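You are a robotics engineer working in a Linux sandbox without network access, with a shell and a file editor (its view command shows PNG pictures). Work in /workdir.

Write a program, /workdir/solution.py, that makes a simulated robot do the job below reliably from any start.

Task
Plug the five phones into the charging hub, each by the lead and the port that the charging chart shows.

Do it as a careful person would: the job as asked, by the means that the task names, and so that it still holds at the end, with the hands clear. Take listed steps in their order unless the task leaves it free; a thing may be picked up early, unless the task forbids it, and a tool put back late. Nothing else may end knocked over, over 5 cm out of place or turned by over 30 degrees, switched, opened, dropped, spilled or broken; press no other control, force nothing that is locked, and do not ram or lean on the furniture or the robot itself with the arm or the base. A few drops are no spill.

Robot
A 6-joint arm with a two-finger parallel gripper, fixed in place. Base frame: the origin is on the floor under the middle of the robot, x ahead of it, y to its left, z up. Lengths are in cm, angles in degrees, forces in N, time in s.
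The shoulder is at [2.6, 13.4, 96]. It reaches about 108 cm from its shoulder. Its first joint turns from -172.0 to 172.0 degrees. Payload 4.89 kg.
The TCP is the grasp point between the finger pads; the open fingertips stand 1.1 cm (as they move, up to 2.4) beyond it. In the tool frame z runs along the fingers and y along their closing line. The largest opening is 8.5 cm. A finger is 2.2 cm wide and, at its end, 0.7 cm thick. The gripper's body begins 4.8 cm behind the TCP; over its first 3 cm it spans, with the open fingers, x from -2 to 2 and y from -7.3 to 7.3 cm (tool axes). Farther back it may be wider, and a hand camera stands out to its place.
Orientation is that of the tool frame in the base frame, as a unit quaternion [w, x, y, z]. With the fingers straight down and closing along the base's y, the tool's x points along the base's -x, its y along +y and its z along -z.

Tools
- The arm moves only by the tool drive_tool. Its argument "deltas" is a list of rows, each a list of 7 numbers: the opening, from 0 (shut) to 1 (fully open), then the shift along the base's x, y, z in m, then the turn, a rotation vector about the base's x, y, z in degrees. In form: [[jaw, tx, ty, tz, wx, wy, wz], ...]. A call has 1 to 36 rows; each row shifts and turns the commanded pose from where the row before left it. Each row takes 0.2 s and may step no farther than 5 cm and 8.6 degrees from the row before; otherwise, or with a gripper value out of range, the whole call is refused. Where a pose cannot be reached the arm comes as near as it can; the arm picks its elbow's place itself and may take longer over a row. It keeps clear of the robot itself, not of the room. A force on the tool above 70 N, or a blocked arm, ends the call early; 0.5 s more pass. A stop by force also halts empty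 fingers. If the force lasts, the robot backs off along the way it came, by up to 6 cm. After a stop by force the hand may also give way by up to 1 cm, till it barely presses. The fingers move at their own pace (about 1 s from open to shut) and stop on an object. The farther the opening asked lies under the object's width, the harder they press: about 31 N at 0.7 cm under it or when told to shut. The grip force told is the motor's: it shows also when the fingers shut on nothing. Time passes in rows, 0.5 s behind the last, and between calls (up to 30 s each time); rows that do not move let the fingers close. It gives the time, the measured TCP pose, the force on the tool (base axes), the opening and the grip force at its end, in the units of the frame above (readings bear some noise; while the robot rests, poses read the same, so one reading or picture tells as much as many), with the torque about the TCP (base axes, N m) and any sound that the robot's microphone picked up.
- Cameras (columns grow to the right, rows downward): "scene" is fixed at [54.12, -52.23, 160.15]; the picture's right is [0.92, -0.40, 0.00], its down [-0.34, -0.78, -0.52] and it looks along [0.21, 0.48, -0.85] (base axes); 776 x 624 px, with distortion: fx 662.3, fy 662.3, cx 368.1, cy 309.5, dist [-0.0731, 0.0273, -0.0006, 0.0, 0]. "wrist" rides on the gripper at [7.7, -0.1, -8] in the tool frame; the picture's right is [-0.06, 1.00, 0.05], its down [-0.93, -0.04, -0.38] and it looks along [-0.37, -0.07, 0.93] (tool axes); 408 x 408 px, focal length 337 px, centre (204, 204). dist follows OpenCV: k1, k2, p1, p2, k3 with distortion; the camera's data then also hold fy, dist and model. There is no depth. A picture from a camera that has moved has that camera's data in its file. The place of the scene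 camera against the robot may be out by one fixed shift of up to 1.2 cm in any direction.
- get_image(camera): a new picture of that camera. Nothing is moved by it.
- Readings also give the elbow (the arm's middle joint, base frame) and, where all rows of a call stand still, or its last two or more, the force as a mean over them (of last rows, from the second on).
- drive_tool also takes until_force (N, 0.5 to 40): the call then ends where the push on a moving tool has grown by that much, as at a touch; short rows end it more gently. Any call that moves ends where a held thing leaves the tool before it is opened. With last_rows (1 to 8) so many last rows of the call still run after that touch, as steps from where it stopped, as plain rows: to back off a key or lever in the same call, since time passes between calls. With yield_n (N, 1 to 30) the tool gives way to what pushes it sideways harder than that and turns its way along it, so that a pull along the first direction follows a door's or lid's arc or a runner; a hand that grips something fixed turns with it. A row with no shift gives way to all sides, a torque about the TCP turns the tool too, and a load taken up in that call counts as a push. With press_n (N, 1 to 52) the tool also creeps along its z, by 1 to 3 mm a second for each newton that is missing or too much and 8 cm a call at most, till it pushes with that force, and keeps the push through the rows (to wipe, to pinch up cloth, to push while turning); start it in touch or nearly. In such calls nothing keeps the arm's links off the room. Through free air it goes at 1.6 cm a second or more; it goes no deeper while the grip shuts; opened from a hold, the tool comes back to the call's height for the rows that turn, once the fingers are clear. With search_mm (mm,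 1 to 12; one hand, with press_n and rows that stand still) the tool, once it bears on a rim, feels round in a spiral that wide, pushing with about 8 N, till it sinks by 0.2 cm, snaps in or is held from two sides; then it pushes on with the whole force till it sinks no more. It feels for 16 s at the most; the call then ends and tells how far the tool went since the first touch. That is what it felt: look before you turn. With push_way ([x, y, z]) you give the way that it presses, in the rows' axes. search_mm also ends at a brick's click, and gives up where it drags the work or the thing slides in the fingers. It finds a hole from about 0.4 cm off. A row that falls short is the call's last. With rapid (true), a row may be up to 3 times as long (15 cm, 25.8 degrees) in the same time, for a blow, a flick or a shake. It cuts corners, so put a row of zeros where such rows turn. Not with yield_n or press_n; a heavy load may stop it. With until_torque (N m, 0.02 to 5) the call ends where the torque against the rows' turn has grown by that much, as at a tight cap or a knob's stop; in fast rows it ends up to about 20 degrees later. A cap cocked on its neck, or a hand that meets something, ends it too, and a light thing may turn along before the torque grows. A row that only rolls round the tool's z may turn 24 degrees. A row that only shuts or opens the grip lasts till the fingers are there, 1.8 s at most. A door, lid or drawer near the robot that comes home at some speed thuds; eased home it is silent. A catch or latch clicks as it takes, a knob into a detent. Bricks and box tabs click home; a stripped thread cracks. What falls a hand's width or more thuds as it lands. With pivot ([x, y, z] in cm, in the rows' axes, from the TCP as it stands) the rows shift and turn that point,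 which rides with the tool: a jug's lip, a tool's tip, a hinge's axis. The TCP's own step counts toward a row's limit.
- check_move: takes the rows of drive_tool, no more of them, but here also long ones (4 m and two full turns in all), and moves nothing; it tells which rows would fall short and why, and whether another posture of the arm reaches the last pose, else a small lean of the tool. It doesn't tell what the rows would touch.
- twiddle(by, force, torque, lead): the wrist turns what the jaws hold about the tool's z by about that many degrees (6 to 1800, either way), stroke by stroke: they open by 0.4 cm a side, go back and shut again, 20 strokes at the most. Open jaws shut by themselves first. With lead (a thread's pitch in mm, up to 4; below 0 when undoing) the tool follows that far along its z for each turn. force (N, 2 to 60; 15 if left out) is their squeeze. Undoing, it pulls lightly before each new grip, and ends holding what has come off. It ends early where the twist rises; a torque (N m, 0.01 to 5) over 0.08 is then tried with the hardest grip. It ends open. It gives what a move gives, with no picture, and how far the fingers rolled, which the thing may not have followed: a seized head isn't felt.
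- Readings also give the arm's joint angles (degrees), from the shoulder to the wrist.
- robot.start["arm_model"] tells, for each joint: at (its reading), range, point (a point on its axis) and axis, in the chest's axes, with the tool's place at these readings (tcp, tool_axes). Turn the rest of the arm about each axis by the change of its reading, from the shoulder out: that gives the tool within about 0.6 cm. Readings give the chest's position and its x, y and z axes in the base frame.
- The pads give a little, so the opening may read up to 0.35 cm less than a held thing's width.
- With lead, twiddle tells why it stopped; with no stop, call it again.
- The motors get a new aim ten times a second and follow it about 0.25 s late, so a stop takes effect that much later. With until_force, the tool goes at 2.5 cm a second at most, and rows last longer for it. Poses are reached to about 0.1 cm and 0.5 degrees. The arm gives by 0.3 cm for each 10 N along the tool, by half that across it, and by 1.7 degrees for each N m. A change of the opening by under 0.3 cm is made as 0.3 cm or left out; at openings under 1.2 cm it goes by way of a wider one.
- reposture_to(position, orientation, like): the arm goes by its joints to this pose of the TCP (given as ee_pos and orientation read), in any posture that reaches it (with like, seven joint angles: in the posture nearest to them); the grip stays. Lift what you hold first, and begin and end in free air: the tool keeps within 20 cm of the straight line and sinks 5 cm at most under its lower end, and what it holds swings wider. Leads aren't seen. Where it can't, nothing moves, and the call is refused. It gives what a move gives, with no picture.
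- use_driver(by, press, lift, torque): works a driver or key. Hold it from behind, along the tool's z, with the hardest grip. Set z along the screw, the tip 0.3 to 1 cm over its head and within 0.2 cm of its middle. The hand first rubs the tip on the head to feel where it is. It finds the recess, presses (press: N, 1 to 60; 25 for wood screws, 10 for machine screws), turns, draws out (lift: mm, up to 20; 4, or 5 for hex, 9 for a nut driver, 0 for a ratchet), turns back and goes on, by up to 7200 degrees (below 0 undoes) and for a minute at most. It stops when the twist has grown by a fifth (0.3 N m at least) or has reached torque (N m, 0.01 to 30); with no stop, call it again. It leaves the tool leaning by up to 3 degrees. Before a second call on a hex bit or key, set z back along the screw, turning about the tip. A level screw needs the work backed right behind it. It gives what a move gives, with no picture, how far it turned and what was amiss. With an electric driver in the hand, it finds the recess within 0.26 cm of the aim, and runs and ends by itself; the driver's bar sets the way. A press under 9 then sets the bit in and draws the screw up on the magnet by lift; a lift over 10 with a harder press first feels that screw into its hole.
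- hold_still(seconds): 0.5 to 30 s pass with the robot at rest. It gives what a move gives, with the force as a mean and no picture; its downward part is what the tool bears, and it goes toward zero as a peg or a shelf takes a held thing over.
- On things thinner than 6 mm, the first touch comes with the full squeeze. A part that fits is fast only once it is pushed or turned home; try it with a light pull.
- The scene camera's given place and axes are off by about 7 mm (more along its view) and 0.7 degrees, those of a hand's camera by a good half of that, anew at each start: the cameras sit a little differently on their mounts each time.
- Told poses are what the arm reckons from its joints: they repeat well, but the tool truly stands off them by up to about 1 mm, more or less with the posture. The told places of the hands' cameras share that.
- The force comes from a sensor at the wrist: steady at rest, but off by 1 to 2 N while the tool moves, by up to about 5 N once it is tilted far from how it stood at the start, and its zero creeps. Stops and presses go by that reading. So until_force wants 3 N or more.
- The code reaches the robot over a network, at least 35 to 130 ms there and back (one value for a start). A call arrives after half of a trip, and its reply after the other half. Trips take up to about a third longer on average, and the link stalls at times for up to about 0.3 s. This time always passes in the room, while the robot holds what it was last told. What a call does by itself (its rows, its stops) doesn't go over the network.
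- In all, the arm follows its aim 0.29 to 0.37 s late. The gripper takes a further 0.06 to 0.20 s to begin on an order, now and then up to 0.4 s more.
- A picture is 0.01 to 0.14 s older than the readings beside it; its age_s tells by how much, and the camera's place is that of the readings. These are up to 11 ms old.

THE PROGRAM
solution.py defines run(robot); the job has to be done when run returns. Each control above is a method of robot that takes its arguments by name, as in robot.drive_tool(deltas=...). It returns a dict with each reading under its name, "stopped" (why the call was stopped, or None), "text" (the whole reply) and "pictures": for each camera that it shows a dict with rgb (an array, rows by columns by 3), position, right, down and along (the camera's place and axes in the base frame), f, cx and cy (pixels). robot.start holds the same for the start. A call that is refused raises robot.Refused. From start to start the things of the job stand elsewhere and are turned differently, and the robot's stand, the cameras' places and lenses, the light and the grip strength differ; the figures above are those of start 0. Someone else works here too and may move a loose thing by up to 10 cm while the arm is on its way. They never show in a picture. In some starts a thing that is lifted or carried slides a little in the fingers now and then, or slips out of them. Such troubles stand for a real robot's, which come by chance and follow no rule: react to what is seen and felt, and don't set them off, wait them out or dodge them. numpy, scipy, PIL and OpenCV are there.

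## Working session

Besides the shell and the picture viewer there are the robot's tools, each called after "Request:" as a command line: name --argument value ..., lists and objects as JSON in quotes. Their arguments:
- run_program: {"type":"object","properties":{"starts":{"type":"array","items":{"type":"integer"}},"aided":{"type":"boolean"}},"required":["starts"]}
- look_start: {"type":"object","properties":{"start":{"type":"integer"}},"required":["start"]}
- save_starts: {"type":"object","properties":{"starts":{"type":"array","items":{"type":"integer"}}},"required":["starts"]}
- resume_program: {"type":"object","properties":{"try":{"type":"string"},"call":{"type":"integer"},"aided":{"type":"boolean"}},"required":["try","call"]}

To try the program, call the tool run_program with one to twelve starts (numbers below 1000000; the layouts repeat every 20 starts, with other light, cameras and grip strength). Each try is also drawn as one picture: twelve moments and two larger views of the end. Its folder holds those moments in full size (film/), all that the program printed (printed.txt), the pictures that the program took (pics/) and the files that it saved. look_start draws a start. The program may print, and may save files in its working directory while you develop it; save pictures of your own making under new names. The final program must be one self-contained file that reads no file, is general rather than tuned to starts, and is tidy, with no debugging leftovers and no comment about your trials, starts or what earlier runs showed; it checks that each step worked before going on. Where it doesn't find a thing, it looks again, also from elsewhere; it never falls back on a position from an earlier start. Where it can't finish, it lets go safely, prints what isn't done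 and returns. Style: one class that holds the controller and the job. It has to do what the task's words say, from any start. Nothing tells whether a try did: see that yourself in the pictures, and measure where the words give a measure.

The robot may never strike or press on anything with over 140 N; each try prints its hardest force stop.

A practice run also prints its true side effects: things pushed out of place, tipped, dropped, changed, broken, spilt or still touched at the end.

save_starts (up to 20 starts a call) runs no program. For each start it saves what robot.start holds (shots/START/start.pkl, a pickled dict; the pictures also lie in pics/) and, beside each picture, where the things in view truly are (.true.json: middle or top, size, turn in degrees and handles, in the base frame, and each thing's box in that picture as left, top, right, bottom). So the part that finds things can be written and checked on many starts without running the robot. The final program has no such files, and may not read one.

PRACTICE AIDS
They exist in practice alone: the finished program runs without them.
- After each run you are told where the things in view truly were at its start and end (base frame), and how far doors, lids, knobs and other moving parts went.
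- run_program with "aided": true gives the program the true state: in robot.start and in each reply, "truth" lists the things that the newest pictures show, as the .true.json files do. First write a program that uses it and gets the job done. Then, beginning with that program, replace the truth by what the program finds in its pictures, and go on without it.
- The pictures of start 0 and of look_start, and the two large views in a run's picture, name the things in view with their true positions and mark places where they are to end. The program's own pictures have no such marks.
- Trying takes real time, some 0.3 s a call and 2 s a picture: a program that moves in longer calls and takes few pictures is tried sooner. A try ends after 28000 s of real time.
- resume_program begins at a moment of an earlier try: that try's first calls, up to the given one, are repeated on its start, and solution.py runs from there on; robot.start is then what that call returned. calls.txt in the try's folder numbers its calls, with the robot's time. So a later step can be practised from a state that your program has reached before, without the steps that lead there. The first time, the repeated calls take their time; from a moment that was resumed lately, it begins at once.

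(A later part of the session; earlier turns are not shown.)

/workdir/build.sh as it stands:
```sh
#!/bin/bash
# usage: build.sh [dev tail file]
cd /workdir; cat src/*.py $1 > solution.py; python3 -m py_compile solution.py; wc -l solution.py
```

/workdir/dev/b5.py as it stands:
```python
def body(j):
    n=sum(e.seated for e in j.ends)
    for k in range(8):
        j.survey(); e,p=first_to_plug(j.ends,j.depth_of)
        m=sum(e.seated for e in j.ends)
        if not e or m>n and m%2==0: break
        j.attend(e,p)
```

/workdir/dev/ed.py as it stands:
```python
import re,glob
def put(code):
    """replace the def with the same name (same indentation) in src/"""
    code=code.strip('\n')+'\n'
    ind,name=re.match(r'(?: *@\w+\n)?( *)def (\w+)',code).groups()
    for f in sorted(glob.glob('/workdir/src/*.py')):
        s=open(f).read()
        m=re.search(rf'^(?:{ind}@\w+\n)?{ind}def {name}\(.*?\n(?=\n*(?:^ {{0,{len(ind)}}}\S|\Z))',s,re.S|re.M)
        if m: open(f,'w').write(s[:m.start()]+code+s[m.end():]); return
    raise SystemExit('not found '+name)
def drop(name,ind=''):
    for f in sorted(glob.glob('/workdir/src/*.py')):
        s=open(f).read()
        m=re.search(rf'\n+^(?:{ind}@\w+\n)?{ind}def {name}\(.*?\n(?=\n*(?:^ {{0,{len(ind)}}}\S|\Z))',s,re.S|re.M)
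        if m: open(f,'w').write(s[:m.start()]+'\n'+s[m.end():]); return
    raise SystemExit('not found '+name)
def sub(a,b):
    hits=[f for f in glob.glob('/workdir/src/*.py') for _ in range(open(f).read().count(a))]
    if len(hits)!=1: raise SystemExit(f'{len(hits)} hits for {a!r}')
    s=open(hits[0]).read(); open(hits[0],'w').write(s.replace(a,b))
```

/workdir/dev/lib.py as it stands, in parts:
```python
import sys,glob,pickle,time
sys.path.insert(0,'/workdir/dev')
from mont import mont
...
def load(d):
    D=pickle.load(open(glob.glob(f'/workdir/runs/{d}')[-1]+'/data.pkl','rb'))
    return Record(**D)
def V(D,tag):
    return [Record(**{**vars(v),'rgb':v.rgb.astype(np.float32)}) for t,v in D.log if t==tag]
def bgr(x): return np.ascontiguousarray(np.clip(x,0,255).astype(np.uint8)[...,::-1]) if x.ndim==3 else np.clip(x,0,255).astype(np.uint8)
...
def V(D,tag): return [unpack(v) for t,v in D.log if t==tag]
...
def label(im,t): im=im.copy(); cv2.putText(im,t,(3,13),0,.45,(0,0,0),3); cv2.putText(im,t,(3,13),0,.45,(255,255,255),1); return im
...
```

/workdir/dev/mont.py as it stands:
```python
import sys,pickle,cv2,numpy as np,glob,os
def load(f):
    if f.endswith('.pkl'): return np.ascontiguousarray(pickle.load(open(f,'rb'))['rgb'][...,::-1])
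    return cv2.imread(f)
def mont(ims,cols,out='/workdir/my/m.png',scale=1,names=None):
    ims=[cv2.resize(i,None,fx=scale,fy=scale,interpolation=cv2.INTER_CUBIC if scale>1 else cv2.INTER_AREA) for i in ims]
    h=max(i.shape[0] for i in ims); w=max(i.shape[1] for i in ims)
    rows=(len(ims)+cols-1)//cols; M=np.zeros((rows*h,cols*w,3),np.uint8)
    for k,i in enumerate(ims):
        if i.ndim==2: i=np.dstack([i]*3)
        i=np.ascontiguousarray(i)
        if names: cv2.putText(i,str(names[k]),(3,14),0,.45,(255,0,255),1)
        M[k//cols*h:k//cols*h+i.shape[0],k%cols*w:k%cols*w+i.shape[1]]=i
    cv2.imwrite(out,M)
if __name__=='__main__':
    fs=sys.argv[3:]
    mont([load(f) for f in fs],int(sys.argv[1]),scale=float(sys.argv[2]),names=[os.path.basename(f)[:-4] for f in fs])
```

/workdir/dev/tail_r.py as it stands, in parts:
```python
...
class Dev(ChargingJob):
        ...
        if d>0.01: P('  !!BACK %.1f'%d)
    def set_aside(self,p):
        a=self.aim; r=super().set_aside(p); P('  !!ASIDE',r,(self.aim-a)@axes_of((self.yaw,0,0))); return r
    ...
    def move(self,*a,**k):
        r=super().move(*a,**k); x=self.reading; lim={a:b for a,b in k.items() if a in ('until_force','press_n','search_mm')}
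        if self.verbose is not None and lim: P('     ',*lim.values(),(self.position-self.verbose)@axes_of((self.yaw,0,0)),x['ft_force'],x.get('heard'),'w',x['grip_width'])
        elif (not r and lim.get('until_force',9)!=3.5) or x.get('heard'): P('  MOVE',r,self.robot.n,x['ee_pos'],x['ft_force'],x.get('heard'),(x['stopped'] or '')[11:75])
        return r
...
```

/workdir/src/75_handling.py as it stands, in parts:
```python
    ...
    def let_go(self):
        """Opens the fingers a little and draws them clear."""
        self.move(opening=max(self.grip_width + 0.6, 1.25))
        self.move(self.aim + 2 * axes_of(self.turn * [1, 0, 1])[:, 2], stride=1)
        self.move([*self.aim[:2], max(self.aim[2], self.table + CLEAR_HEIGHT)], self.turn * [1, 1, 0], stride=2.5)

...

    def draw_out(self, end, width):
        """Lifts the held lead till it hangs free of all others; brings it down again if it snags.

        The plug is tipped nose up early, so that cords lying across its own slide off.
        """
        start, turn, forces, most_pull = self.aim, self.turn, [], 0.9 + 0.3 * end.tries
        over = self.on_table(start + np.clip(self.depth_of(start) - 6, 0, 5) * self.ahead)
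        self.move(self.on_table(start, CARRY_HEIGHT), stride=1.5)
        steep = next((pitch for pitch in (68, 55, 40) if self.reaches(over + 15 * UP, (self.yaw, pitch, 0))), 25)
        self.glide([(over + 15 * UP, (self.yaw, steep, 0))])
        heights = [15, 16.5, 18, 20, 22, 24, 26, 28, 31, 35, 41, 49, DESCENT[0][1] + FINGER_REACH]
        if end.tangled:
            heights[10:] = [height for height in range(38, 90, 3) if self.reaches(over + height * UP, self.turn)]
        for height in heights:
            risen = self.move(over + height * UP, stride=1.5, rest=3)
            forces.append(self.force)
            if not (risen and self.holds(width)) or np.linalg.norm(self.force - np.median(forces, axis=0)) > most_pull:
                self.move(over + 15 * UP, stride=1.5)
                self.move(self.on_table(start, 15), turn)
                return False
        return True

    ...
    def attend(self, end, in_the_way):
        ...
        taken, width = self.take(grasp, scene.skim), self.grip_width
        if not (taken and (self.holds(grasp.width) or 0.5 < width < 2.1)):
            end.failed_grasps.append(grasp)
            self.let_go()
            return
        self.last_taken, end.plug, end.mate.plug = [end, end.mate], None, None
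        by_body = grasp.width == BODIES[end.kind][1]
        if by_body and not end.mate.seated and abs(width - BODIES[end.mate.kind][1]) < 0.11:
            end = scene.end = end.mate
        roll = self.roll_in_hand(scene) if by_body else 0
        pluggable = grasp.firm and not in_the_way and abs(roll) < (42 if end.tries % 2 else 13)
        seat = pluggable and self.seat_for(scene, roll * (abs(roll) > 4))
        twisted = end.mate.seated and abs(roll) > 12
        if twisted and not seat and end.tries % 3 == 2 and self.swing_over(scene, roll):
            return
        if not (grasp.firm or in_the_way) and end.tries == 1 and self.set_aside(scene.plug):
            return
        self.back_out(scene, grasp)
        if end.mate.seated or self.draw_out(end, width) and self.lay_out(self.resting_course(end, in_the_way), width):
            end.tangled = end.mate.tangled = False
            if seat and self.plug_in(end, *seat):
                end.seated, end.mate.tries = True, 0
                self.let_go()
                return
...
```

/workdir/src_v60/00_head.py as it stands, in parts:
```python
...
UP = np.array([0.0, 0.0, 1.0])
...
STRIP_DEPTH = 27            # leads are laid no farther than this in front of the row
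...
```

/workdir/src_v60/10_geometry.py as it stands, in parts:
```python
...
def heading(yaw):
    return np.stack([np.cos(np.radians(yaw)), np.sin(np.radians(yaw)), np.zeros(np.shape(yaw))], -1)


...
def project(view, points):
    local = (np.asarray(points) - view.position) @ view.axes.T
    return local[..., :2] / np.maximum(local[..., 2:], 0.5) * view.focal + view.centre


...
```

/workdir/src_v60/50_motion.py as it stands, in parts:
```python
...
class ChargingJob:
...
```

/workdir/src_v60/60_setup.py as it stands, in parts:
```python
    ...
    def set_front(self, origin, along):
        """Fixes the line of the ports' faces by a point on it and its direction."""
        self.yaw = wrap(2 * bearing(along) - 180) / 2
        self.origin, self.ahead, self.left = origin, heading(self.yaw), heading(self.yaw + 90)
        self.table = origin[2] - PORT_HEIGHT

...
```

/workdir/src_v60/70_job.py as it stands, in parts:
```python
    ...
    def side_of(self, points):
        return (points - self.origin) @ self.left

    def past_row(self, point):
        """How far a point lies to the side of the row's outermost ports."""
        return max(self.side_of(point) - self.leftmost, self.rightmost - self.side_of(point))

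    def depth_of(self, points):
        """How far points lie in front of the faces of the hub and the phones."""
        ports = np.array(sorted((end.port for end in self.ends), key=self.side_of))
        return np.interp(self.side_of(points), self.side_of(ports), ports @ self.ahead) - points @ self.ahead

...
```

Request:
resume_program --try "060_start9005" --call 417 --aided true

```text
start 9005: the program ran to its end; ended at 753 s after 206 calls; force stops 0; side effects: none; picture: runs/061_start9005/film.png
truly, at the start (base frame, cm): red lead middle [68.1, 1.0, 73.5]; wide red plug middle [81.0, -0.6, 73.8], turned -114.0 degrees; small red plug middle [78.6, -6.1, 73.7], turned -98.0 degrees; green lead middle [71.0, 6.7, 73.7]; wide green plug middle [79.4, 10.2, 73.8], turned -100.0 degrees; small green plug middle [85.0, 11.1, 73.7], turned -67.0 degrees; grey lead middle [55.1, -21.7, 73.5]; wide grey plug middle [69.8, -21.8, 73.8], turned -125.0 degrees; small grey plug middle [62.9, -30.5, 73.7], turned -94.0 degrees; black lead middle [65.5, -14.2, 73.5]; wide black plug middle [77.4, -15.8, 73.8], turned -103.0 degrees; small black plug middle [78.1, -17.9, 73.7], turned -103.0 degrees; orange lead middle [73.7, 14.4, 73.7]; wide orange plug middle [80.4, 25.7, 73.8], turned -41.0 degrees; small orange plug middle [87.3, 18.0, 73.7], turned -66.0 degrees
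truly, at the end (base frame, cm): red lead middle [65.0, 21.6, 73.6]; wide red plug middle [81.0, 32.7, 73.9], turned -80.0 degrees; green lead middle [76.6, 15.0, 76.3]; wide green plug middle [85.8, 4.5, 77.5], turned -93.0 degrees; small green plug middle [87.5, 23.6, 77.5], turned 87.0 degrees; grey lead middle [55.1, -21.7, 73.5]; wide grey plug middle [69.8, -21.8, 73.8], turned -125.0 degrees; small grey plug middle [62.9, -30.5, 73.7], turned -94.0 degrees; black lead middle [76.3, 6.9, 75.1]; small black plug middle [87.0, 15.3, 77.5], turned -93.0 degrees; orange lead middle [73.1, -12.9, 74.9]; small orange plug middle [84.9, -22.0, 77.5], turned -94.0 degrees; blue phone middle [92.9, -30.8, 77.5], turned -93.0 degrees; white phone middle [93.4, -22.5, 77.5], turned -93.0 degrees; charger middle [65.0, -50.6, 74.2], turned -103.0 degrees; purple phone middle [93.9, -14.1, 77.5], turned -93.0 degrees
```

```bash
cd /workdir && cat runs/061*/log.txt | grep -v '^      ' | cut -c1-170
```

```text
t 516.6 origin [86.85  0.97 77.48] yaw -3.39 sides [7, -15, 4, 23, 0, -31, -4, 14, -7, -23]
#1 t=527 call=15 black 
  11 wide black plug side -17.2 depth 9.2 yaw -15  
  fit z 0.41 [-13.  -3.   2.] sup 0.71 sw -0.02 (array([-0.09,  0.02, -0.07]), 1, 90) | shift -2.52 skew 0 pitch 0 open 1.40 cost 4.3 LOOSE
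  12 small black plug side -19.2 depth 8.2 yaw -8  
  fit z 0.31 [-13.  -3.   4.] sup 0.65 sw -0.04 (array([ 0.12,  0.04, -0.07]), 0, 90) | shift 2.47 skew 0 pitch 0 open 1.65 cost 4.8 LOOSE
  take wide black plug True w 0.64 F 27.8 tips 0.09 dtable 0.02
  !!ASIDE True [1.01 4.9  8.91]
  NOT SEATED
#2 t=584 call=75 black 
  21 wide black plug side -12.3 depth 7.8 yaw -8  
  fit z 0.38 [-6. -3.  3.] sup 0.90 sw -0.02 (array([-0.09,  0.01, -0.08]), 0, 90) | shift -0.20 skew 0 pitch 0 open 2.50 cost 0.0 
  take wide black plug True w 1.68 F 28.8 tips 0.09 dtable -0.01
  draw 68 [0.4 0.3 0.2 0.3 0.2 0.2 0.3 0.2 0.3 0.2 0.4 0.4] False
    held -94.0 [ 0.29  0.01 -2.03] 90 to home [-1.66 -0.04 -0.09]
    after -93.0 [ 0.28 -0.03 -2.08] 90 to home [ 0.04 -0.04  0.01]
  laid cost 1.2 bend -120 side 25 depth 17 off [ 2.9 -2.   0.4] yaw 3 90 h 0.8
#3 t=692 call=152 black 
  31 small black plug side 23.5 depth 20.1 yaw 60  
  fit z 0.29 [60. -0. -0.] sup 0.91 sw -0.03 (array([ 0.01,  0.09, -0.08]), 0, 90) | shift -0.20 skew 0 pitch 0 open 2.05 cost 0.0 
  take small black plug True w 1.2 F 29.1 tips 0.12 dtable -0.01
    held -93.0 [ 0.13  0.01 -2.16] 90 to home [-1.42  0.01 -0.06]
    after -93.0 [ 0.07  0.04 -2.13] 90 to home [-0.02 -0.01  0.04]
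```

Request:
resume_program --try "038_start6000" --call 646 --aided true

```text
start 6000: the program ran to its end; ended at 958 s after 170 calls; force stops 0; side effects: none; picture: runs/062_start6000/film.png
truly, at the start (base frame, cm): red lead middle [71.3, -3.7, 72.8]; wide red plug middle [86.7, -1.5, 73.0], turned -112.0 degrees; small red plug middle [80.0, -8.6, 73.0], turned -75.0 degrees; green lead middle [74.2, 9.9, 73.0]; wide green plug middle [83.9, 13.0, 73.0], turned -100.0 degrees; small green plug middle [87.7, 12.3, 73.0], turned -60.0 degrees; grey lead middle [63.8, -34.5, 72.8]; wide grey plug middle [73.3, -29.1, 73.0], turned -95.0 degrees; small grey plug middle [78.3, -34.3, 73.0], turned -90.0 degrees; black lead middle [66.2, -17.5, 72.8]; wide black plug middle [79.9, -16.4, 73.0], turned -119.0 degrees; small black plug middle [75.6, -27.3, 73.0], turned -94.0 degrees; orange lead middle [64.8, 10.4, 72.8]; wide orange plug middle [79.1, 17.2, 73.0], turned -80.0 degrees; small orange plug middle [73.5, 11.5, 73.0], turned -70.0 degrees
truly, at the end (base frame, cm): red lead middle [77.2, -8.4, 74.0]; wide red plug middle [88.5, 2.2, 76.8], turned -90.0 degrees; small red plug middle [88.4, -19.0, 76.9], turned -91.0 degrees; green lead middle [78.9, 10.0, 75.9]; wide green plug middle [88.5, -1.3, 76.8], turned -91.0 degrees; small green plug middle [88.9, 18.1, 77.0], turned 89.0 degrees; grey lead middle [78.9, -20.4, 74.5]; wide grey plug middle [88.4, -4.8, 76.8], turned -90.0 degrees; small grey plug middle [88.2, -36.6, 77.0], turned -91.0 degrees; black lead middle [80.0, 3.4, 74.3]; wide black plug middle [88.4, -8.3, 76.8], turned -90.0 degrees; small black plug middle [88.8, 9.3, 77.0], turned -91.0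 degrees; orange lead middle [76.3, -19.6, 74.3]; wide orange plug middle [88.4, -11.8, 76.8], turned -91.0 degrees; small orange plug middle [88.3, -27.8, 76.9], turned -91.0 degrees; blue phone middle [97.2, -36.7, 77.0], turned -91.0 degrees
```

Request:
resume_program --try "023_start111" --call 346 --aided true

```text
start 111: the program ran to its end; ended at 687 s after 220 calls; force stops 0; side effects: none; picture: runs/063_start111/film.png
truly, at the start (base frame, cm): red lead middle [65.6, -8.6, 73.5]; wide red plug middle [77.1, -1.9, 73.6], turned -76.0 degrees; small red plug middle [78.6, -8.4, 73.5], turned -74.0 degrees; green lead middle [64.3, 22.6, 73.3]; wide green plug middle [78.3, 20.6, 73.6], turned -97.0 degrees; small green plug middle [74.1, 16.6, 73.5], turned -100.0 degrees; grey lead middle [69.6, -36.3, 73.3]; wide grey plug middle [78.7, -28.0, 73.6], turned -110.0 degrees; small grey plug middle [84.4, -40.2, 73.5], turned -80.0 degrees; black lead middle [61.0, -9.1, 73.5]; wide black plug middle [72.9, -14.9, 73.7], turned -130.0 degrees; small black plug middle [68.4, -19.8, 73.5], turned -128.0 degrees; orange lead middle [71.0, 37.9, 73.3]; wide orange plug middle [84.1, 31.3, 73.6], turned -165.0 degrees; small orange plug middle [73.6, 26.6, 73.5], turned -169.0 degrees
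truly, at the end (base frame, cm): red lead middle [71.5, -4.2, 74.7]; wide red plug middle [82.9, 6.5, 77.3], turned -89.0 degrees; small red plug middle [82.9, -14.7, 77.5], turned -84.0 degrees; green lead middle [72.8, 13.0, 76.5]; wide green plug middle [83.0, 3.0, 77.4], turned -89.0 degrees; small green plug middle [82.6, 22.5, 77.6], turned 91.0 degrees; grey lead middle [69.6, -36.3, 73.3]; wide grey plug middle [78.7, -28.0, 73.6], turned -110.0 degrees; small grey plug middle [84.4, -40.2, 73.5], turned -80.0 degrees; black lead middle [72.9, 1.7, 76.3]; wide black plug middle [83.1, -4.0, 77.3], turned -89.0 degrees; small black plug middle [82.7, 13.4, 77.7], turned -89.0 degrees; orange lead middle [71.0, 37.9, 73.3]; wide orange plug middle [84.1, 31.3, 73.6], turned -165.0 degrees; small orange plug middle [73.6, 26.6, 73.5], turned -169.0 degrees; pink phone middle [91.9, 22.6, 77.6], turned -89.0 degrees
```

Request:
resume_program --try "060_start9006" --call 213 --aided true

```text
start 9006: the program ran to its end; ended at 304 s after 72 calls; force stops 0; side effects: none; picture: runs/064_start9006/film.png
truly, at the start (base frame, cm): red lead middle [66.3, -16.1, 73.7]; wide red plug middle [77.8, -9.4, 73.9], turned -74.0 degrees; small red plug middle [79.2, -15.9, 73.8], turned -74.0 degrees; green lead middle [68.3, -4.8, 73.6]; wide green plug middle [78.0, -1.8, 73.9], turned -111.0 degrees; small green plug middle [82.8, -7.0, 73.8], turned -99.0 degrees; grey lead middle [63.6, -39.9, 73.6]; wide grey plug middle [77.4, -36.1, 73.9], turned -102.0 degrees; small grey plug middle [74.0, -48.6, 73.8], turned -87.0 degrees; black lead middle [58.1, -23.6, 73.7]; wide black plug middle [71.0, -22.1, 73.9], turned -98.0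 degrees; small black plug middle [70.4, -28.5, 73.8], turned -98.0 degrees; orange lead middle [66.9, 13.8, 73.6]; wide orange plug middle [77.1, 20.1, 73.9], turned -92.0 degrees; small orange plug middle [80.8, 11.7, 73.8], turned -100.0 degrees
truly, at the end (base frame, cm): red lead middle [66.3, -16.1, 73.7]; wide red plug middle [77.8, -9.4, 73.9], turned -74.0 degrees; small red plug middle [79.2, -15.9, 73.8], turned -74.0 degrees; green lead middle [76.2, 1.6, 75.1]; wide green plug middle [85.6, -7.8, 77.6], turned -95.0 degrees; small green plug middle [87.9, 11.2, 77.6], turned -95.0 degrees; grey lead middle [63.6, -39.9, 73.6]; wide grey plug middle [77.4, -36.1, 73.9], turned -102.0 degrees; small grey plug middle [74.0, -48.6, 73.8], turned -87.0 degrees; black lead middle [58.1, -23.6, 73.7]; wide black plug middle [71.0, -22.1, 73.9], turned -98.0 degrees; small black plug middle [70.4, -28.5, 73.8], turned -98.0 degrees; orange lead middle [66.8, 13.8, 73.6]; wide orange plug middle [77.0, 20.4, 73.9], turned -90.0 degrees; small orange plug middle [80.9, 11.7, 73.8], turned -98.0 degrees; charger middle [62.6, -55.6, 74.2], turned -101.0 degrees
```

Request:
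resume_program --try "040_start7018" --call 157 --aided true

```text
start 7018: the program ran to its end; ended at 406 s after 208 calls; force stops 0; side effects: none; picture: runs/065_start7018/film.png
truly, at the start (base frame, cm): red lead middle [68.7, -15.0, 73.0]; wide red plug middle [80.5, -8.8, 73.2], turned -80.0 degrees; small red plug middle [81.5, -15.8, 73.2], turned -74.0 degrees; green lead middle [67.4, 10.7, 73.0]; wide green plug middle [77.9, 7.4, 73.2], turned -90.0 degrees; small green plug middle [78.7, 4.7, 73.1], turned -105.0 degrees; grey lead middle [70.0, -34.7, 73.0]; wide grey plug middle [83.8, -34.2, 73.2], turned -75.0 degrees; small grey plug middle [79.8, -42.3, 73.1], turned -104.0 degrees; black lead middle [67.7, -19.7, 73.0]; wide black plug middle [81.1, -20.3, 73.2], turned -104.0 degrees; small black plug middle [78.7, -26.5, 73.1], turned -109.0 degrees; orange lead middle [60.4, 15.1, 73.0]; wide orange plug middle [74.4, 19.1, 73.2], turned -107.0 degrees; small orange plug middle [70.3, 4.6, 73.1], turned -95.0 degrees
truly, at the end (base frame, cm): red lead middle [68.7, -15.0, 73.0]; wide red plug middle [80.5, -8.8, 73.2], turned -80.0 degrees; green lead middle [77.0, 7.3, 75.7]; wide green plug middle [86.1, -2.2, 77.0], turned -90.0 degrees; grey lead middle [70.0, -34.7, 73.0]; wide grey plug middle [83.8, -34.2, 73.2], turned -75.0 degrees; small grey plug middle [79.8, -42.3, 73.1], turned -104.0 degrees; black lead middle [67.7, -19.7, 73.0]; wide black plug middle [81.1, -20.3, 73.2], turned -104.0 degrees; small black plug middle [78.7, -26.5, 73.1], turned -109.0 degrees; blue phone middle [95.3, -37.2, 77.0], turned -90.0 degrees; boxed phone middle [82.9, -54.4, 73.6], turned -21.0 degrees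; white phone middle [95.3, -28.7, 77.0], turned -90.0 degrees; purple phone middle [95.3, -20.2, 77.0], turned -90.0 degrees
```

```bash
cd /workdir && for f in runs/06[2-5]*/log.txt; do echo == $f; grep -v '^      \|held\|after' $f | cut -c1-170; done
```

```text
== runs/062_start6000/log.txt
t 770.2 origin [89.71 -4.83 76.84] yaw -0.71 sides [7, -14, 4, 23, 0, -32, -4, 14, -7, -23]
#1 t=780 call=16 green 
  11 wide green plug side 18.6 depth 3.9 yaw 8  
  fit z 0.55 [ 8. -0.  5.] sup 0.86 sw -0.03 (array([-0.05,  0.01,  0.07]), 0, 90) | shift -1.25 skew 0 pitch 15 open 2.15 cost 3.3 
  12 small green plug side 17.0 depth 2.4 yaw 30  
  fit z 0.38 [28.  1.  3.] sup 0.85 sw -0.03 (array([0.11, 0.06, 0.  ]), 0, 90) | shift -6.11 skew 9 pitch 0 open 1.25 cost 8.2 LOOSE SWEEP
  take wide green plug True w 1.72 F 32.5 tips 0.31 dtable -0.02
  draw 68 [0.1 0.5 0.3 0.  0.2 0.1 0.2 0.2 0.4 0.2 0.1 0.3] False
  laid cost 0.4 bend -120 side 31 depth 16 off [1.9 0.4 0.4] yaw -166 90 h 0.8
#2 t=896 call=115 green 
  21 small green plug side 29.1 depth 16.3 yaw 75  
  fit z 0.40 [73.  1.  1.] sup 0.91 sw -0.03 (array([ 0.04,  0.09, -0.  ]), 180, 90) | shift -0.20 skew 0 pitch 0 open 2.05 cost 0.0 
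  take small green plug True w 1.28 F 33.0 tips 0.09 dtable 0.03
== runs/063_start111/log.txt
t 424.5 origin [84.24 -0.51 77.29] yaw 0.88 sides [7, -14, 4, 23, 0, -32, -4, 14, -7, -23]
  SURVEY? 1 wide orange plug (array([73.64, 26.53, 73.67]), np.float64(1.13)) ([84.1, 31.3, 73.6], 90, [73.1, 74.0])
  SURVEY? 1 small orange plug (array([83.54, 31.33, 73.67]), np.float64(1.1)) ([73.6, 26.6, 73.5], 90, [73.1, 73.9])
#1 t=435 call=15 black 
  11 wide black plug side -11.6 depth 6.4 yaw -112  
  fit z 0.36 [-111.    1.   -1.] sup 0.59 sw -0.01 (array([-0.08,  0.04, -0.12]), 1, 90) | shift -2.52 skew 0 pitch 0 open 1.40 cost 4.4 LOOSE
  12 small black plug side -10.6 depth 8.3 yaw -90  
  fit z 0.35 [-90.   3.   1.] sup 0.63 sw 0.02 (array([-0.05, -0.1 , -0.03]), 0, 90) | shift -2.47 skew 0 pitch 0 open 1.40 cost 4.3 LOOSE
  take wide black plug True w 0.68 F 31.9 tips 0.10 dtable 0.01
  MOVE False 56 [79.76, -13.14, 76.15] [0.4, 0.6, -0.5] None row 9: the force on the tool changed by as much as was asked; th
  MOVE False 57 [79.78, -13.0, 75.95] [-0.7, 0.5, 1.0] None row 3: the force on the tool changed by as much as was asked; th
  !!ASIDE True [ 0.8  -3.11  8.91]
  NOT SEATED
  SURVEY? 2 wide orange plug (array([73.49, 26.38, 73.68]), np.float64(1.13)) ([84.1, 31.3, 73.6], 90, [73.1, 74.0])
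  SURVEY? 2 small orange plug (array([83.54, 31.33, 73.68]), np.float64(1.06)) ([73.6, 26.6, 73.5], 90, [73.1, 73.9])
  !!DISTURBED small red plug 0.4 95
#2 t=498 call=75 black 
  21 wide black plug side -14.7 depth 5.5 yaw -105  
  fit z 0.38 [-104.   -2.   -2.] sup 0.64 sw -0.01 (array([-0.11,  0.04, -0.09]), 0, 90) | shift 1.60 skew 0 pitch 0 open 2.50 cost 4.1 LOOSE
  22 small black plug side -11.1 depth 8.3 yaw -82  
  fit z 0.24 [-86.  -1.   2.] sup 0.83 sw 0.04 (array([-0.03, -0.08, -0.13]), 1, 90) | shift -0.20 skew 0 pitch 0 open 2.05 cost 0.0 
  take small black plug True w 1.32 F 33.4 tips 0.08 dtable 0.01
  draw 68 [0.3 0.1 0.6 0.6 0.9 0.4 0.7 0.3 0.4 0.6 0.2 0.8] False
  SURVEY? 3 wide orange plug (array([73.49, 26.38, 73.69]), np.float64(1.13)) ([84.1, 31.3, 73.6], 90, [73.1, 74.0])
  SURVEY? 3 small orange plug (array([83.54, 31.33, 73.69]), np.float64(1.11)) ([73.6, 26.6, 73.5], 90, [73.1, 73.9])
  laid cost 0.1 bend 90 side -22 depth 25 off [3.1 1.5 0.5] yaw -6 90 h 0.9
#3 t=618 call=164 black 
  31 wide black plug side -18.9 depth 27.0 yaw -98  
  fit z 0.40 [-95.  -0.  -1.] sup 0.80 sw -0.02 (array([-0.04, -0.01, -0.06]), 0, 90) | shift -0.20 skew 0 pitch 0 open 2.50 cost 0.0 
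  take wide black plug True w 1.68 F 32.4 tips 0.10 dtable -0.03
  SURVEY? 4 wide grey plug (array([ 79.49, -28.22,  73.66]), np.float64(1.07)) ([78.7, -28.0, 73.6], 90, [73.1, 74.0])
  SURVEY? 4 wide orange plug (array([73.64, 26.53, 73.66]), np.float64(1.14)) ([84.1, 31.3, 73.6], 90, [73.1, 74.0])
  SURVEY? 4 small orange plug (array([83.54, 31.33, 73.66]), np.float64(1.08)) ([73.6, 26.6, 73.5], 90, [73.1, 73.9])
== runs/064_start9006/log.txt
t 232.9 origin [ 86.5  -11.46  77.74] yaw -5.31 sides [7, -15, 4, 23, 0, -31, -4, 14, -7, -23]
#1 t=243 call=16 green 
  11 small green plug side 30.9 depth 18.9 yaw 52  
  fit z 0.48 [51. -4. -9.] sup 0.89 sw -0.04 (array([0.11, 0.03, 0.02]), 1, 88) | shift -0.20 skew 0 pitch 0 open 1.70 cost 4.5 
  take small green plug True w 1.31 F 27.5 tips 0.34 dtable 0.00
  !!SEAT roll -14 tilt -0 raised 0.00 [-5.31  0.2  14.16]
== runs/065_start7018/log.txt
t 175.0 origin [87.43 -5.64 77.01] yaw 0.11 sides [7, -14, 3, 23, 0, -32, -3, 14, -7, -23]
#1 t=185 call=16 green 
  11 wide green plug side 12.0 depth 7.9 yaw -15  
  fit z 0.50 [-13.  -2.  -3.] sup 0.70 sw -0.01 (array([0.04, 0.06, 0.08]), 0, 90) | shift 2.53 skew 20 pitch 0 open 2.93 cost 5.1 LOOSE
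  12 small green plug side 10.5 depth 8.7 yaw -22  
  fit z 0.44 [-22.  -3.  -1.] sup 0.70 sw -0.03 (array([ 0.11, -0.01,  0.12]), 0, 90) | shift -3.49 skew 1 pitch 0 open 1.25 cost 10.9 LOOSE SWEEP
  take wide green plug True w 1.21 F 35.2 tips 0.10 dtable 0.00
  !!ASIDE True [0.01 5.   8.93]
  NOT SEATED
#2 t=241 call=77 green 
  21 wide green plug side 15.9 depth 8.4 yaw 8  
  fit z 0.43 [ 8. -1. -1.] sup 0.91 sw -0.04 (array([0.07, 0.02, 0.01]), 0, 90) | shift -0.20 skew 0 pitch 0 open 2.50 cost 0.0 
  take wide green plug True w 1.68 F 36.0 tips 0.10 dtable 0.00
  draw 68 [0.3 0.1 0.2 0.1 0.2 0.1 0.4 0.1 0.3 0.4 0.2 0.3] False
  laid cost 3.0 bend -120 side 31 depth 16 off [1.5 1.1 0.6] yaw -174 96 h 1.2
#3 t=348 call=155 green 
  31 small green plug side 29.2 depth 15.9 yaw 68  
  fit z 0.64 [65.  6. -6.] sup 0.92 sw -0.05 (array([0.05, 0.18, 0.02]), 179, 96) | shift -0.20 skew 0 pitch 0 open 2.05 cost 1.5 SHALLOW
  take small green plug True w 1.25 F 35.5 tips 0.47 dtable 0.00
  !!SEAT roll 0 tilt 1 raised 0.26 [ 0.1  -0.39  0.17]
```

```bash
cd /workdir && cat > /tmp/e.py <<'E'
import sys; sys.path.insert(0,'/workdir/dev')
from ed import *
put('''
    def way_aside(self, scene):
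        """A short shift that takes a plug away from all that crowds it, or None."""
        things = np.vstack([scene.others, scene.lying, scene.hanging])
        parts = scene.plug.centre + np.outer([0, -3, 2], heading(scene.plug.turn[0]))

        def room(shift):
            tracks, spot = np.linspace(parts, parts + shift, 10), scene.plug.centre + shift
            gaps = np.linalg.norm((tracks[:, :, None] - things)[..., :2], axis=3).min(2, initial=9.0)
            in_strip = 5 < self.depth_of(spot) < STRIP_DEPTH and self.past_row(spot) < 8
            return gaps[-1, 0] * (in_strip and (gaps > np.minimum(gaps[0] - 0.2, 2)).all())

        shift = max(4.5 * heading(np.arange(0, 360, 15)), key=room)
        return shift if room(shift) > 2.8 else None
'''.replace('way_aside','set_aside'))
sub('def set_aside(self, scene):','def way_aside(self, scene):')
sub('''    def draw_out(self, end, width):''','''    def set_aside(self, scene):
        """Moves the plug just taken to clear table close by, for a better grip on it; tells whether there is any."""
        shift = self.way_aside(scene)
        if shift is None:
            return False
        self.move(self.aim + 0.5 * UP, stride=0.5)
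        self.move(self.aim + shift, stride=0.5, until_force=3)
        self.move(self.aim - 0.4 * UP, stride=0.2, until_force=4)
        self.let_go()
        return True

    def draw_out(self, end, width):''')
sub('self.set_aside(scene.plug)','self.set_aside(scene)')
E
python3 /tmp/e.py && cat > /tmp/v.py <<'E'
import sys; sys.path.insert(0,'/workdir/dev')
from lib import *
ims=[]
for r,st in (('061_start9005',11),('063_start111',11),('063_start111',12),('065_start7018',11),('038_start6000',91),('038_start6005',71),('038_start6011',32),('060_start9006',31),('040_start7014',31),('038_start4003',111),('026_start4000',31),('026_start4018',21)):
    D=load(r); ev=next(e for e in D.events if e.step==st)
    j=ChargingJob.__new__(ChargingJob); j.set_front(D.origin,heading(D.yaw+90)); j.ends=D.ends; j.table=ev.table
    j.rightmost,*_,j.leftmost=sorted(j.side_of(e.port) for e in j.ends)
    s=j.way_aside(ev.scene); v=V(D,f'close{st}')[0]; im=bgr(v.rgb)
    for p in np.vstack([ev.scene.lying,ev.scene.hanging])[::3]: cv2.circle(im,tuple(project(v,p).astype(int)),1,(255,255,0),-1)
    if s is not None: cv2.arrowedLine(im,tuple(project(v,ev.scene.plug.centre).astype(int)),tuple(project(v,ev.scene.plug.centre+s).astype(int)),(255,0,255),2)
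    ims.append(label(np.ascontiguousarray(im[::-1,::-1][150:,54:354]),f'{r} {st} {s is not None}'))
mont(ims,4)
E
python3 /tmp/v.py
```

```text
(no output)
```

View /workdir/my/m.png

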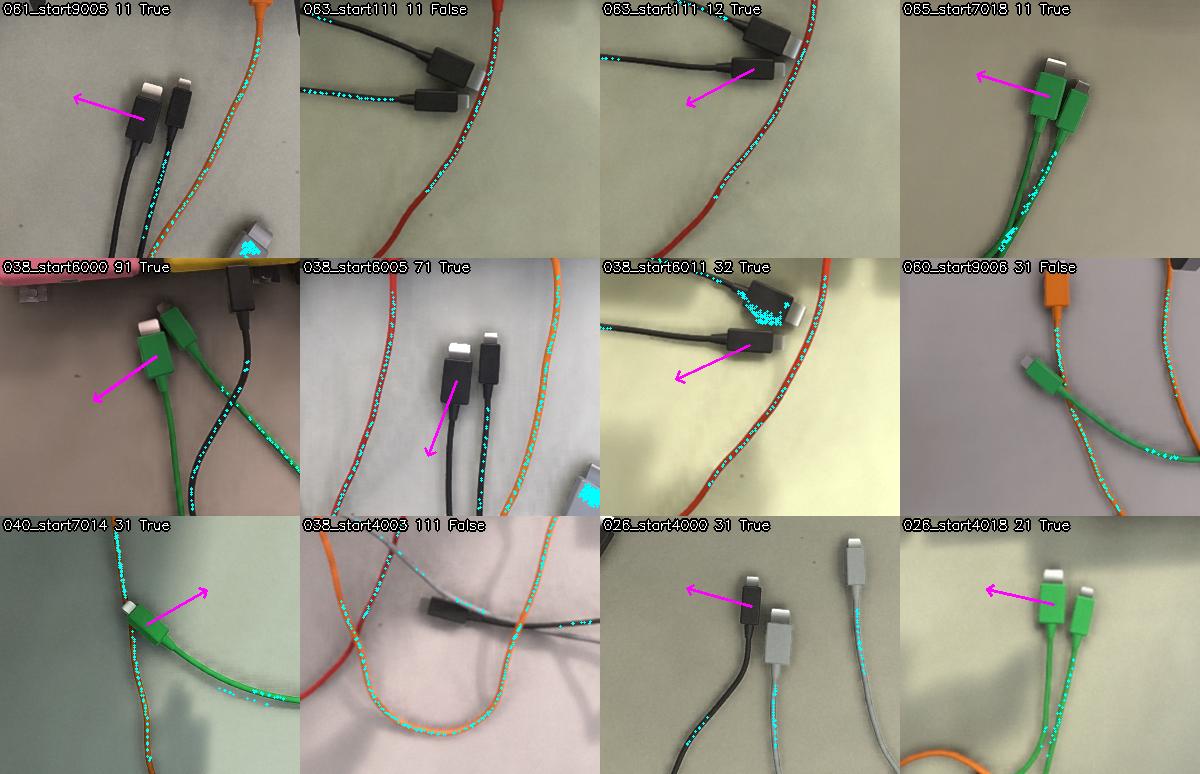

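```bash
cd /workdir/dev && python3 mkresume.py b5.py 060_start9005:9 023_start111:5 && cd .. && ./build.sh dev/tail_r.py
```

```text
060_start9005 call 644
023_start111 call 346
1721 solution.py
```

Request:
resume_program --try "023_start111" --call 346 --aided true

```text
start 111: the program ran to its end; ended at 818 s after 291 calls; force stops 0; side effects: none; picture: runs/066_start111/film.png
truly, at the start (base frame, cm): red lead middle [65.6, -8.6, 73.5]; wide red plug middle [77.1, -1.9, 73.6], turned -76.0 degrees; small red plug middle [78.6, -8.4, 73.5], turned -74.0 degrees; green lead middle [64.3, 22.6, 73.3]; wide green plug middle [78.3, 20.6, 73.6], turned -97.0 degrees; small green plug middle [74.1, 16.6, 73.5], turned -100.0 degrees; grey lead middle [69.6, -36.3, 73.3]; wide grey plug middle [78.7, -28.0, 73.6], turned -110.0 degrees; small grey plug middle [84.4, -40.2, 73.5], turned -80.0 degrees; black lead middle [61.0, -9.1, 73.5]; wide black plug middle [72.9, -14.9, 73.7], turned -130.0 degrees; small black plug middle [68.4, -19.8, 73.5], turned -128.0 degrees; orange lead middle [71.0, 37.9, 73.3]; wide orange plug middle [84.1, 31.3, 73.6], turned -165.0 degrees; small orange plug middle [73.6, 26.6, 73.5], turned -169.0 degrees
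truly, at the end (base frame, cm): red lead middle [71.4, -3.0, 75.6]; wide red plug middle [82.9, 6.5, 77.4], turned -89.0 degrees; small red plug middle [83.1, -14.4, 77.6], turned -90.0 degrees; green lead middle [71.3, 12.7, 76.6]; wide green plug middle [83.0, 3.0, 77.3], turned -90.0 degrees; small green plug middle [82.6, 22.5, 77.6], turned 91.0 degrees; grey lead middle [69.6, -36.3, 73.3]; wide grey plug middle [78.7, -28.0, 73.6], turned -110.0 degrees; small grey plug middle [84.4, -40.2, 73.5], turned -80.0 degrees; black lead middle [71.0, 4.5, 75.6]; wide black plug middle [83.1, -4.0, 77.3], turned 91.0 degrees; small black plug middle [82.7, 13.4, 77.6], turned 91.0 degrees; orange lead middle [71.0, 37.9, 73.3]; wide orange plug middle [84.1, 31.3, 73.6], turned -165.0 degrees; small orange plug middle [73.6, 26.6, 73.5], turned -169.0 degrees; pink phone middle [91.9, 22.6, 77.6], turned -89.0 degrees
```

```bash
cd /workdir && for f in runs/066*/log.txt; do echo == $f; grep -v '^      \|held\|after\|SURVEY' $f | cut -c1-170; done
```

```text
== runs/066_start111/log.txt
t 424.5 origin [84.24 -0.51 77.29] yaw 0.88 sides [7, -14, 4, 23, 0, -32, -4, 14, -7, -23]
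#1 t=435 call=15 black 
  11 wide black plug side -11.4 depth 6.4 yaw -112  
  fit z 0.29 [-111.    1.    1.] sup 0.62 sw -0.00 (array([-0.05,  0.04, -0.19]), 1, 90) | shift -2.52 skew 0 pitch 0 open 1.40 cost 4.4 LOOSE
  12 small black plug side -10.6 depth 8.3 yaw -90  
  fit z 0.41 [-90.   1.   1.] sup 0.63 sw 0.02 (array([-0.07, -0.09,  0.03]), 0, 90) | shift -2.48 skew 0 pitch 0 open 1.40 cost 4.3 LOOSE
  take wide black plug True w 0.68 F 32.0 tips 0.12 dtable 0.01
  !!ASIDE False [0. 0. 0.]
  MOVE False 55 [79.47, -8.59, 75.72] [-0.5, 0.4, 0.2] None row 5: the force on the tool changed by as much as was asked; th
  !!BACK 1.4
  draw 68 [0.4 0.  0.7 0.6 0.8 0.9 0.6 0.3 0.4 0.8 0.3 0.6] False
  NOT SEATED
  laid cost 0.1 bend -110 side 31 depth 21 off [5.8 1.4 0.4] yaw -161 90 h 0.8
#2 t=554 call=97 black 
  21 wide black plug side 25.1 depth 22.2 yaw 90  
  fit z 0.33 [91. -0.  5.] sup 0.77 sw -0.06 (array([-11.62,  29.44,  -0.54]), -74, 90) | shift -0.20 skew 0 pitch 0 open 2.50 cost 0.0 
  take wide black plug True w 1.32 F 33.2 tips 0.08 dtable -0.02
  !!draw 0 [0.6 0.5 0.3 1.1] False
  port moved [0. 0. 0.]
  NOT SEATED
#3 t=639 call=163 black 
  31 small black plug side 25.4 depth 22.6 yaw 82  
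  fit z 0.87 [ 91. -26.   0.] sup 0.85 sw 0.01 (array([-0.1 ,  0.11, -0.22]), -179, 63) | shift -0.51 skew 0 pitch 0 open 2.05 cost 0.0 
  take small black plug True w 1.32 F 32.9 tips 0.09 dtable 0.04
  !!SEAT roll 0 tilt -26 raised 0.49 [ 0.91 25.7   0.07]
  draw 68 [0.4 0.8 0.5 1.  0.6 0.3 0.2 0.7 0.4 0.8 0.9 0.5] False
  laid cost 0.1 bend 90 side -22 depth 25 off [ 4.1 -0.9  0.5] yaw 145 90 h 0.9
#4 t=752 call=237 black 
  41 wide black plug side -17.7 depth 24.7 yaw -128  
  fit z 0.37 [-122.   -4.  -10.] sup 0.70 sw 0.06 (array([-0.22,  0.17, -0.08]), -178, 90) | shift -0.20 skew 0 pitch 0 open 2.50 cost 0.0 
  take wide black plug True w 1.68 F 32.8 tips 0.10 dtable -0.02
```

```bash
cd /workdir && cat > /tmp/e.py <<'E'
import sys; sys.path.insert(0,'/workdir/dev')
from ed import *
sub('''            end = scene.end = end.mate
''','''            end = scene.end = end.mate
            end.tries += 1
''')
E
grep -A1 'end = scene.end = end.mate' src/75_handling.py | grep -q 'tries += 1' || python3 /tmp/e.py; grep -A2 'end = scene.end = end.mate' src/75_handling.py; ./build.sh dev/tail.py && cat dev/odd.sh
```

```text
            end = scene.end = end.mate
            end.tries += 1
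        roll = self.roll_in_hand(scene) if by_body else 0
1699 solution.py
for r in "$@"; do echo == $r; grep -E '^#|!!|NOT|moved|LOOSE|SWEEP|SHALLOW|MOVE|SURVEY\?.*None|Trace|Error' runs/$r/log.txt | grep -v 'SEAT roll 0 tilt -\?[0-9] ' | grep -v 'port moved \[0. 0. 0.\]' | sed 's/array//g; s/np.float..//g; s/  */ /g; s/(([^|]*|//' | cut -c1-170 | awk '/^#/{if(h&&n==0) printf "%s; ", h; h=$1" "$4" "$5; H=$0; n=0; next} {if(n==0) print "\n"H; n++; print}'; echo; done
```

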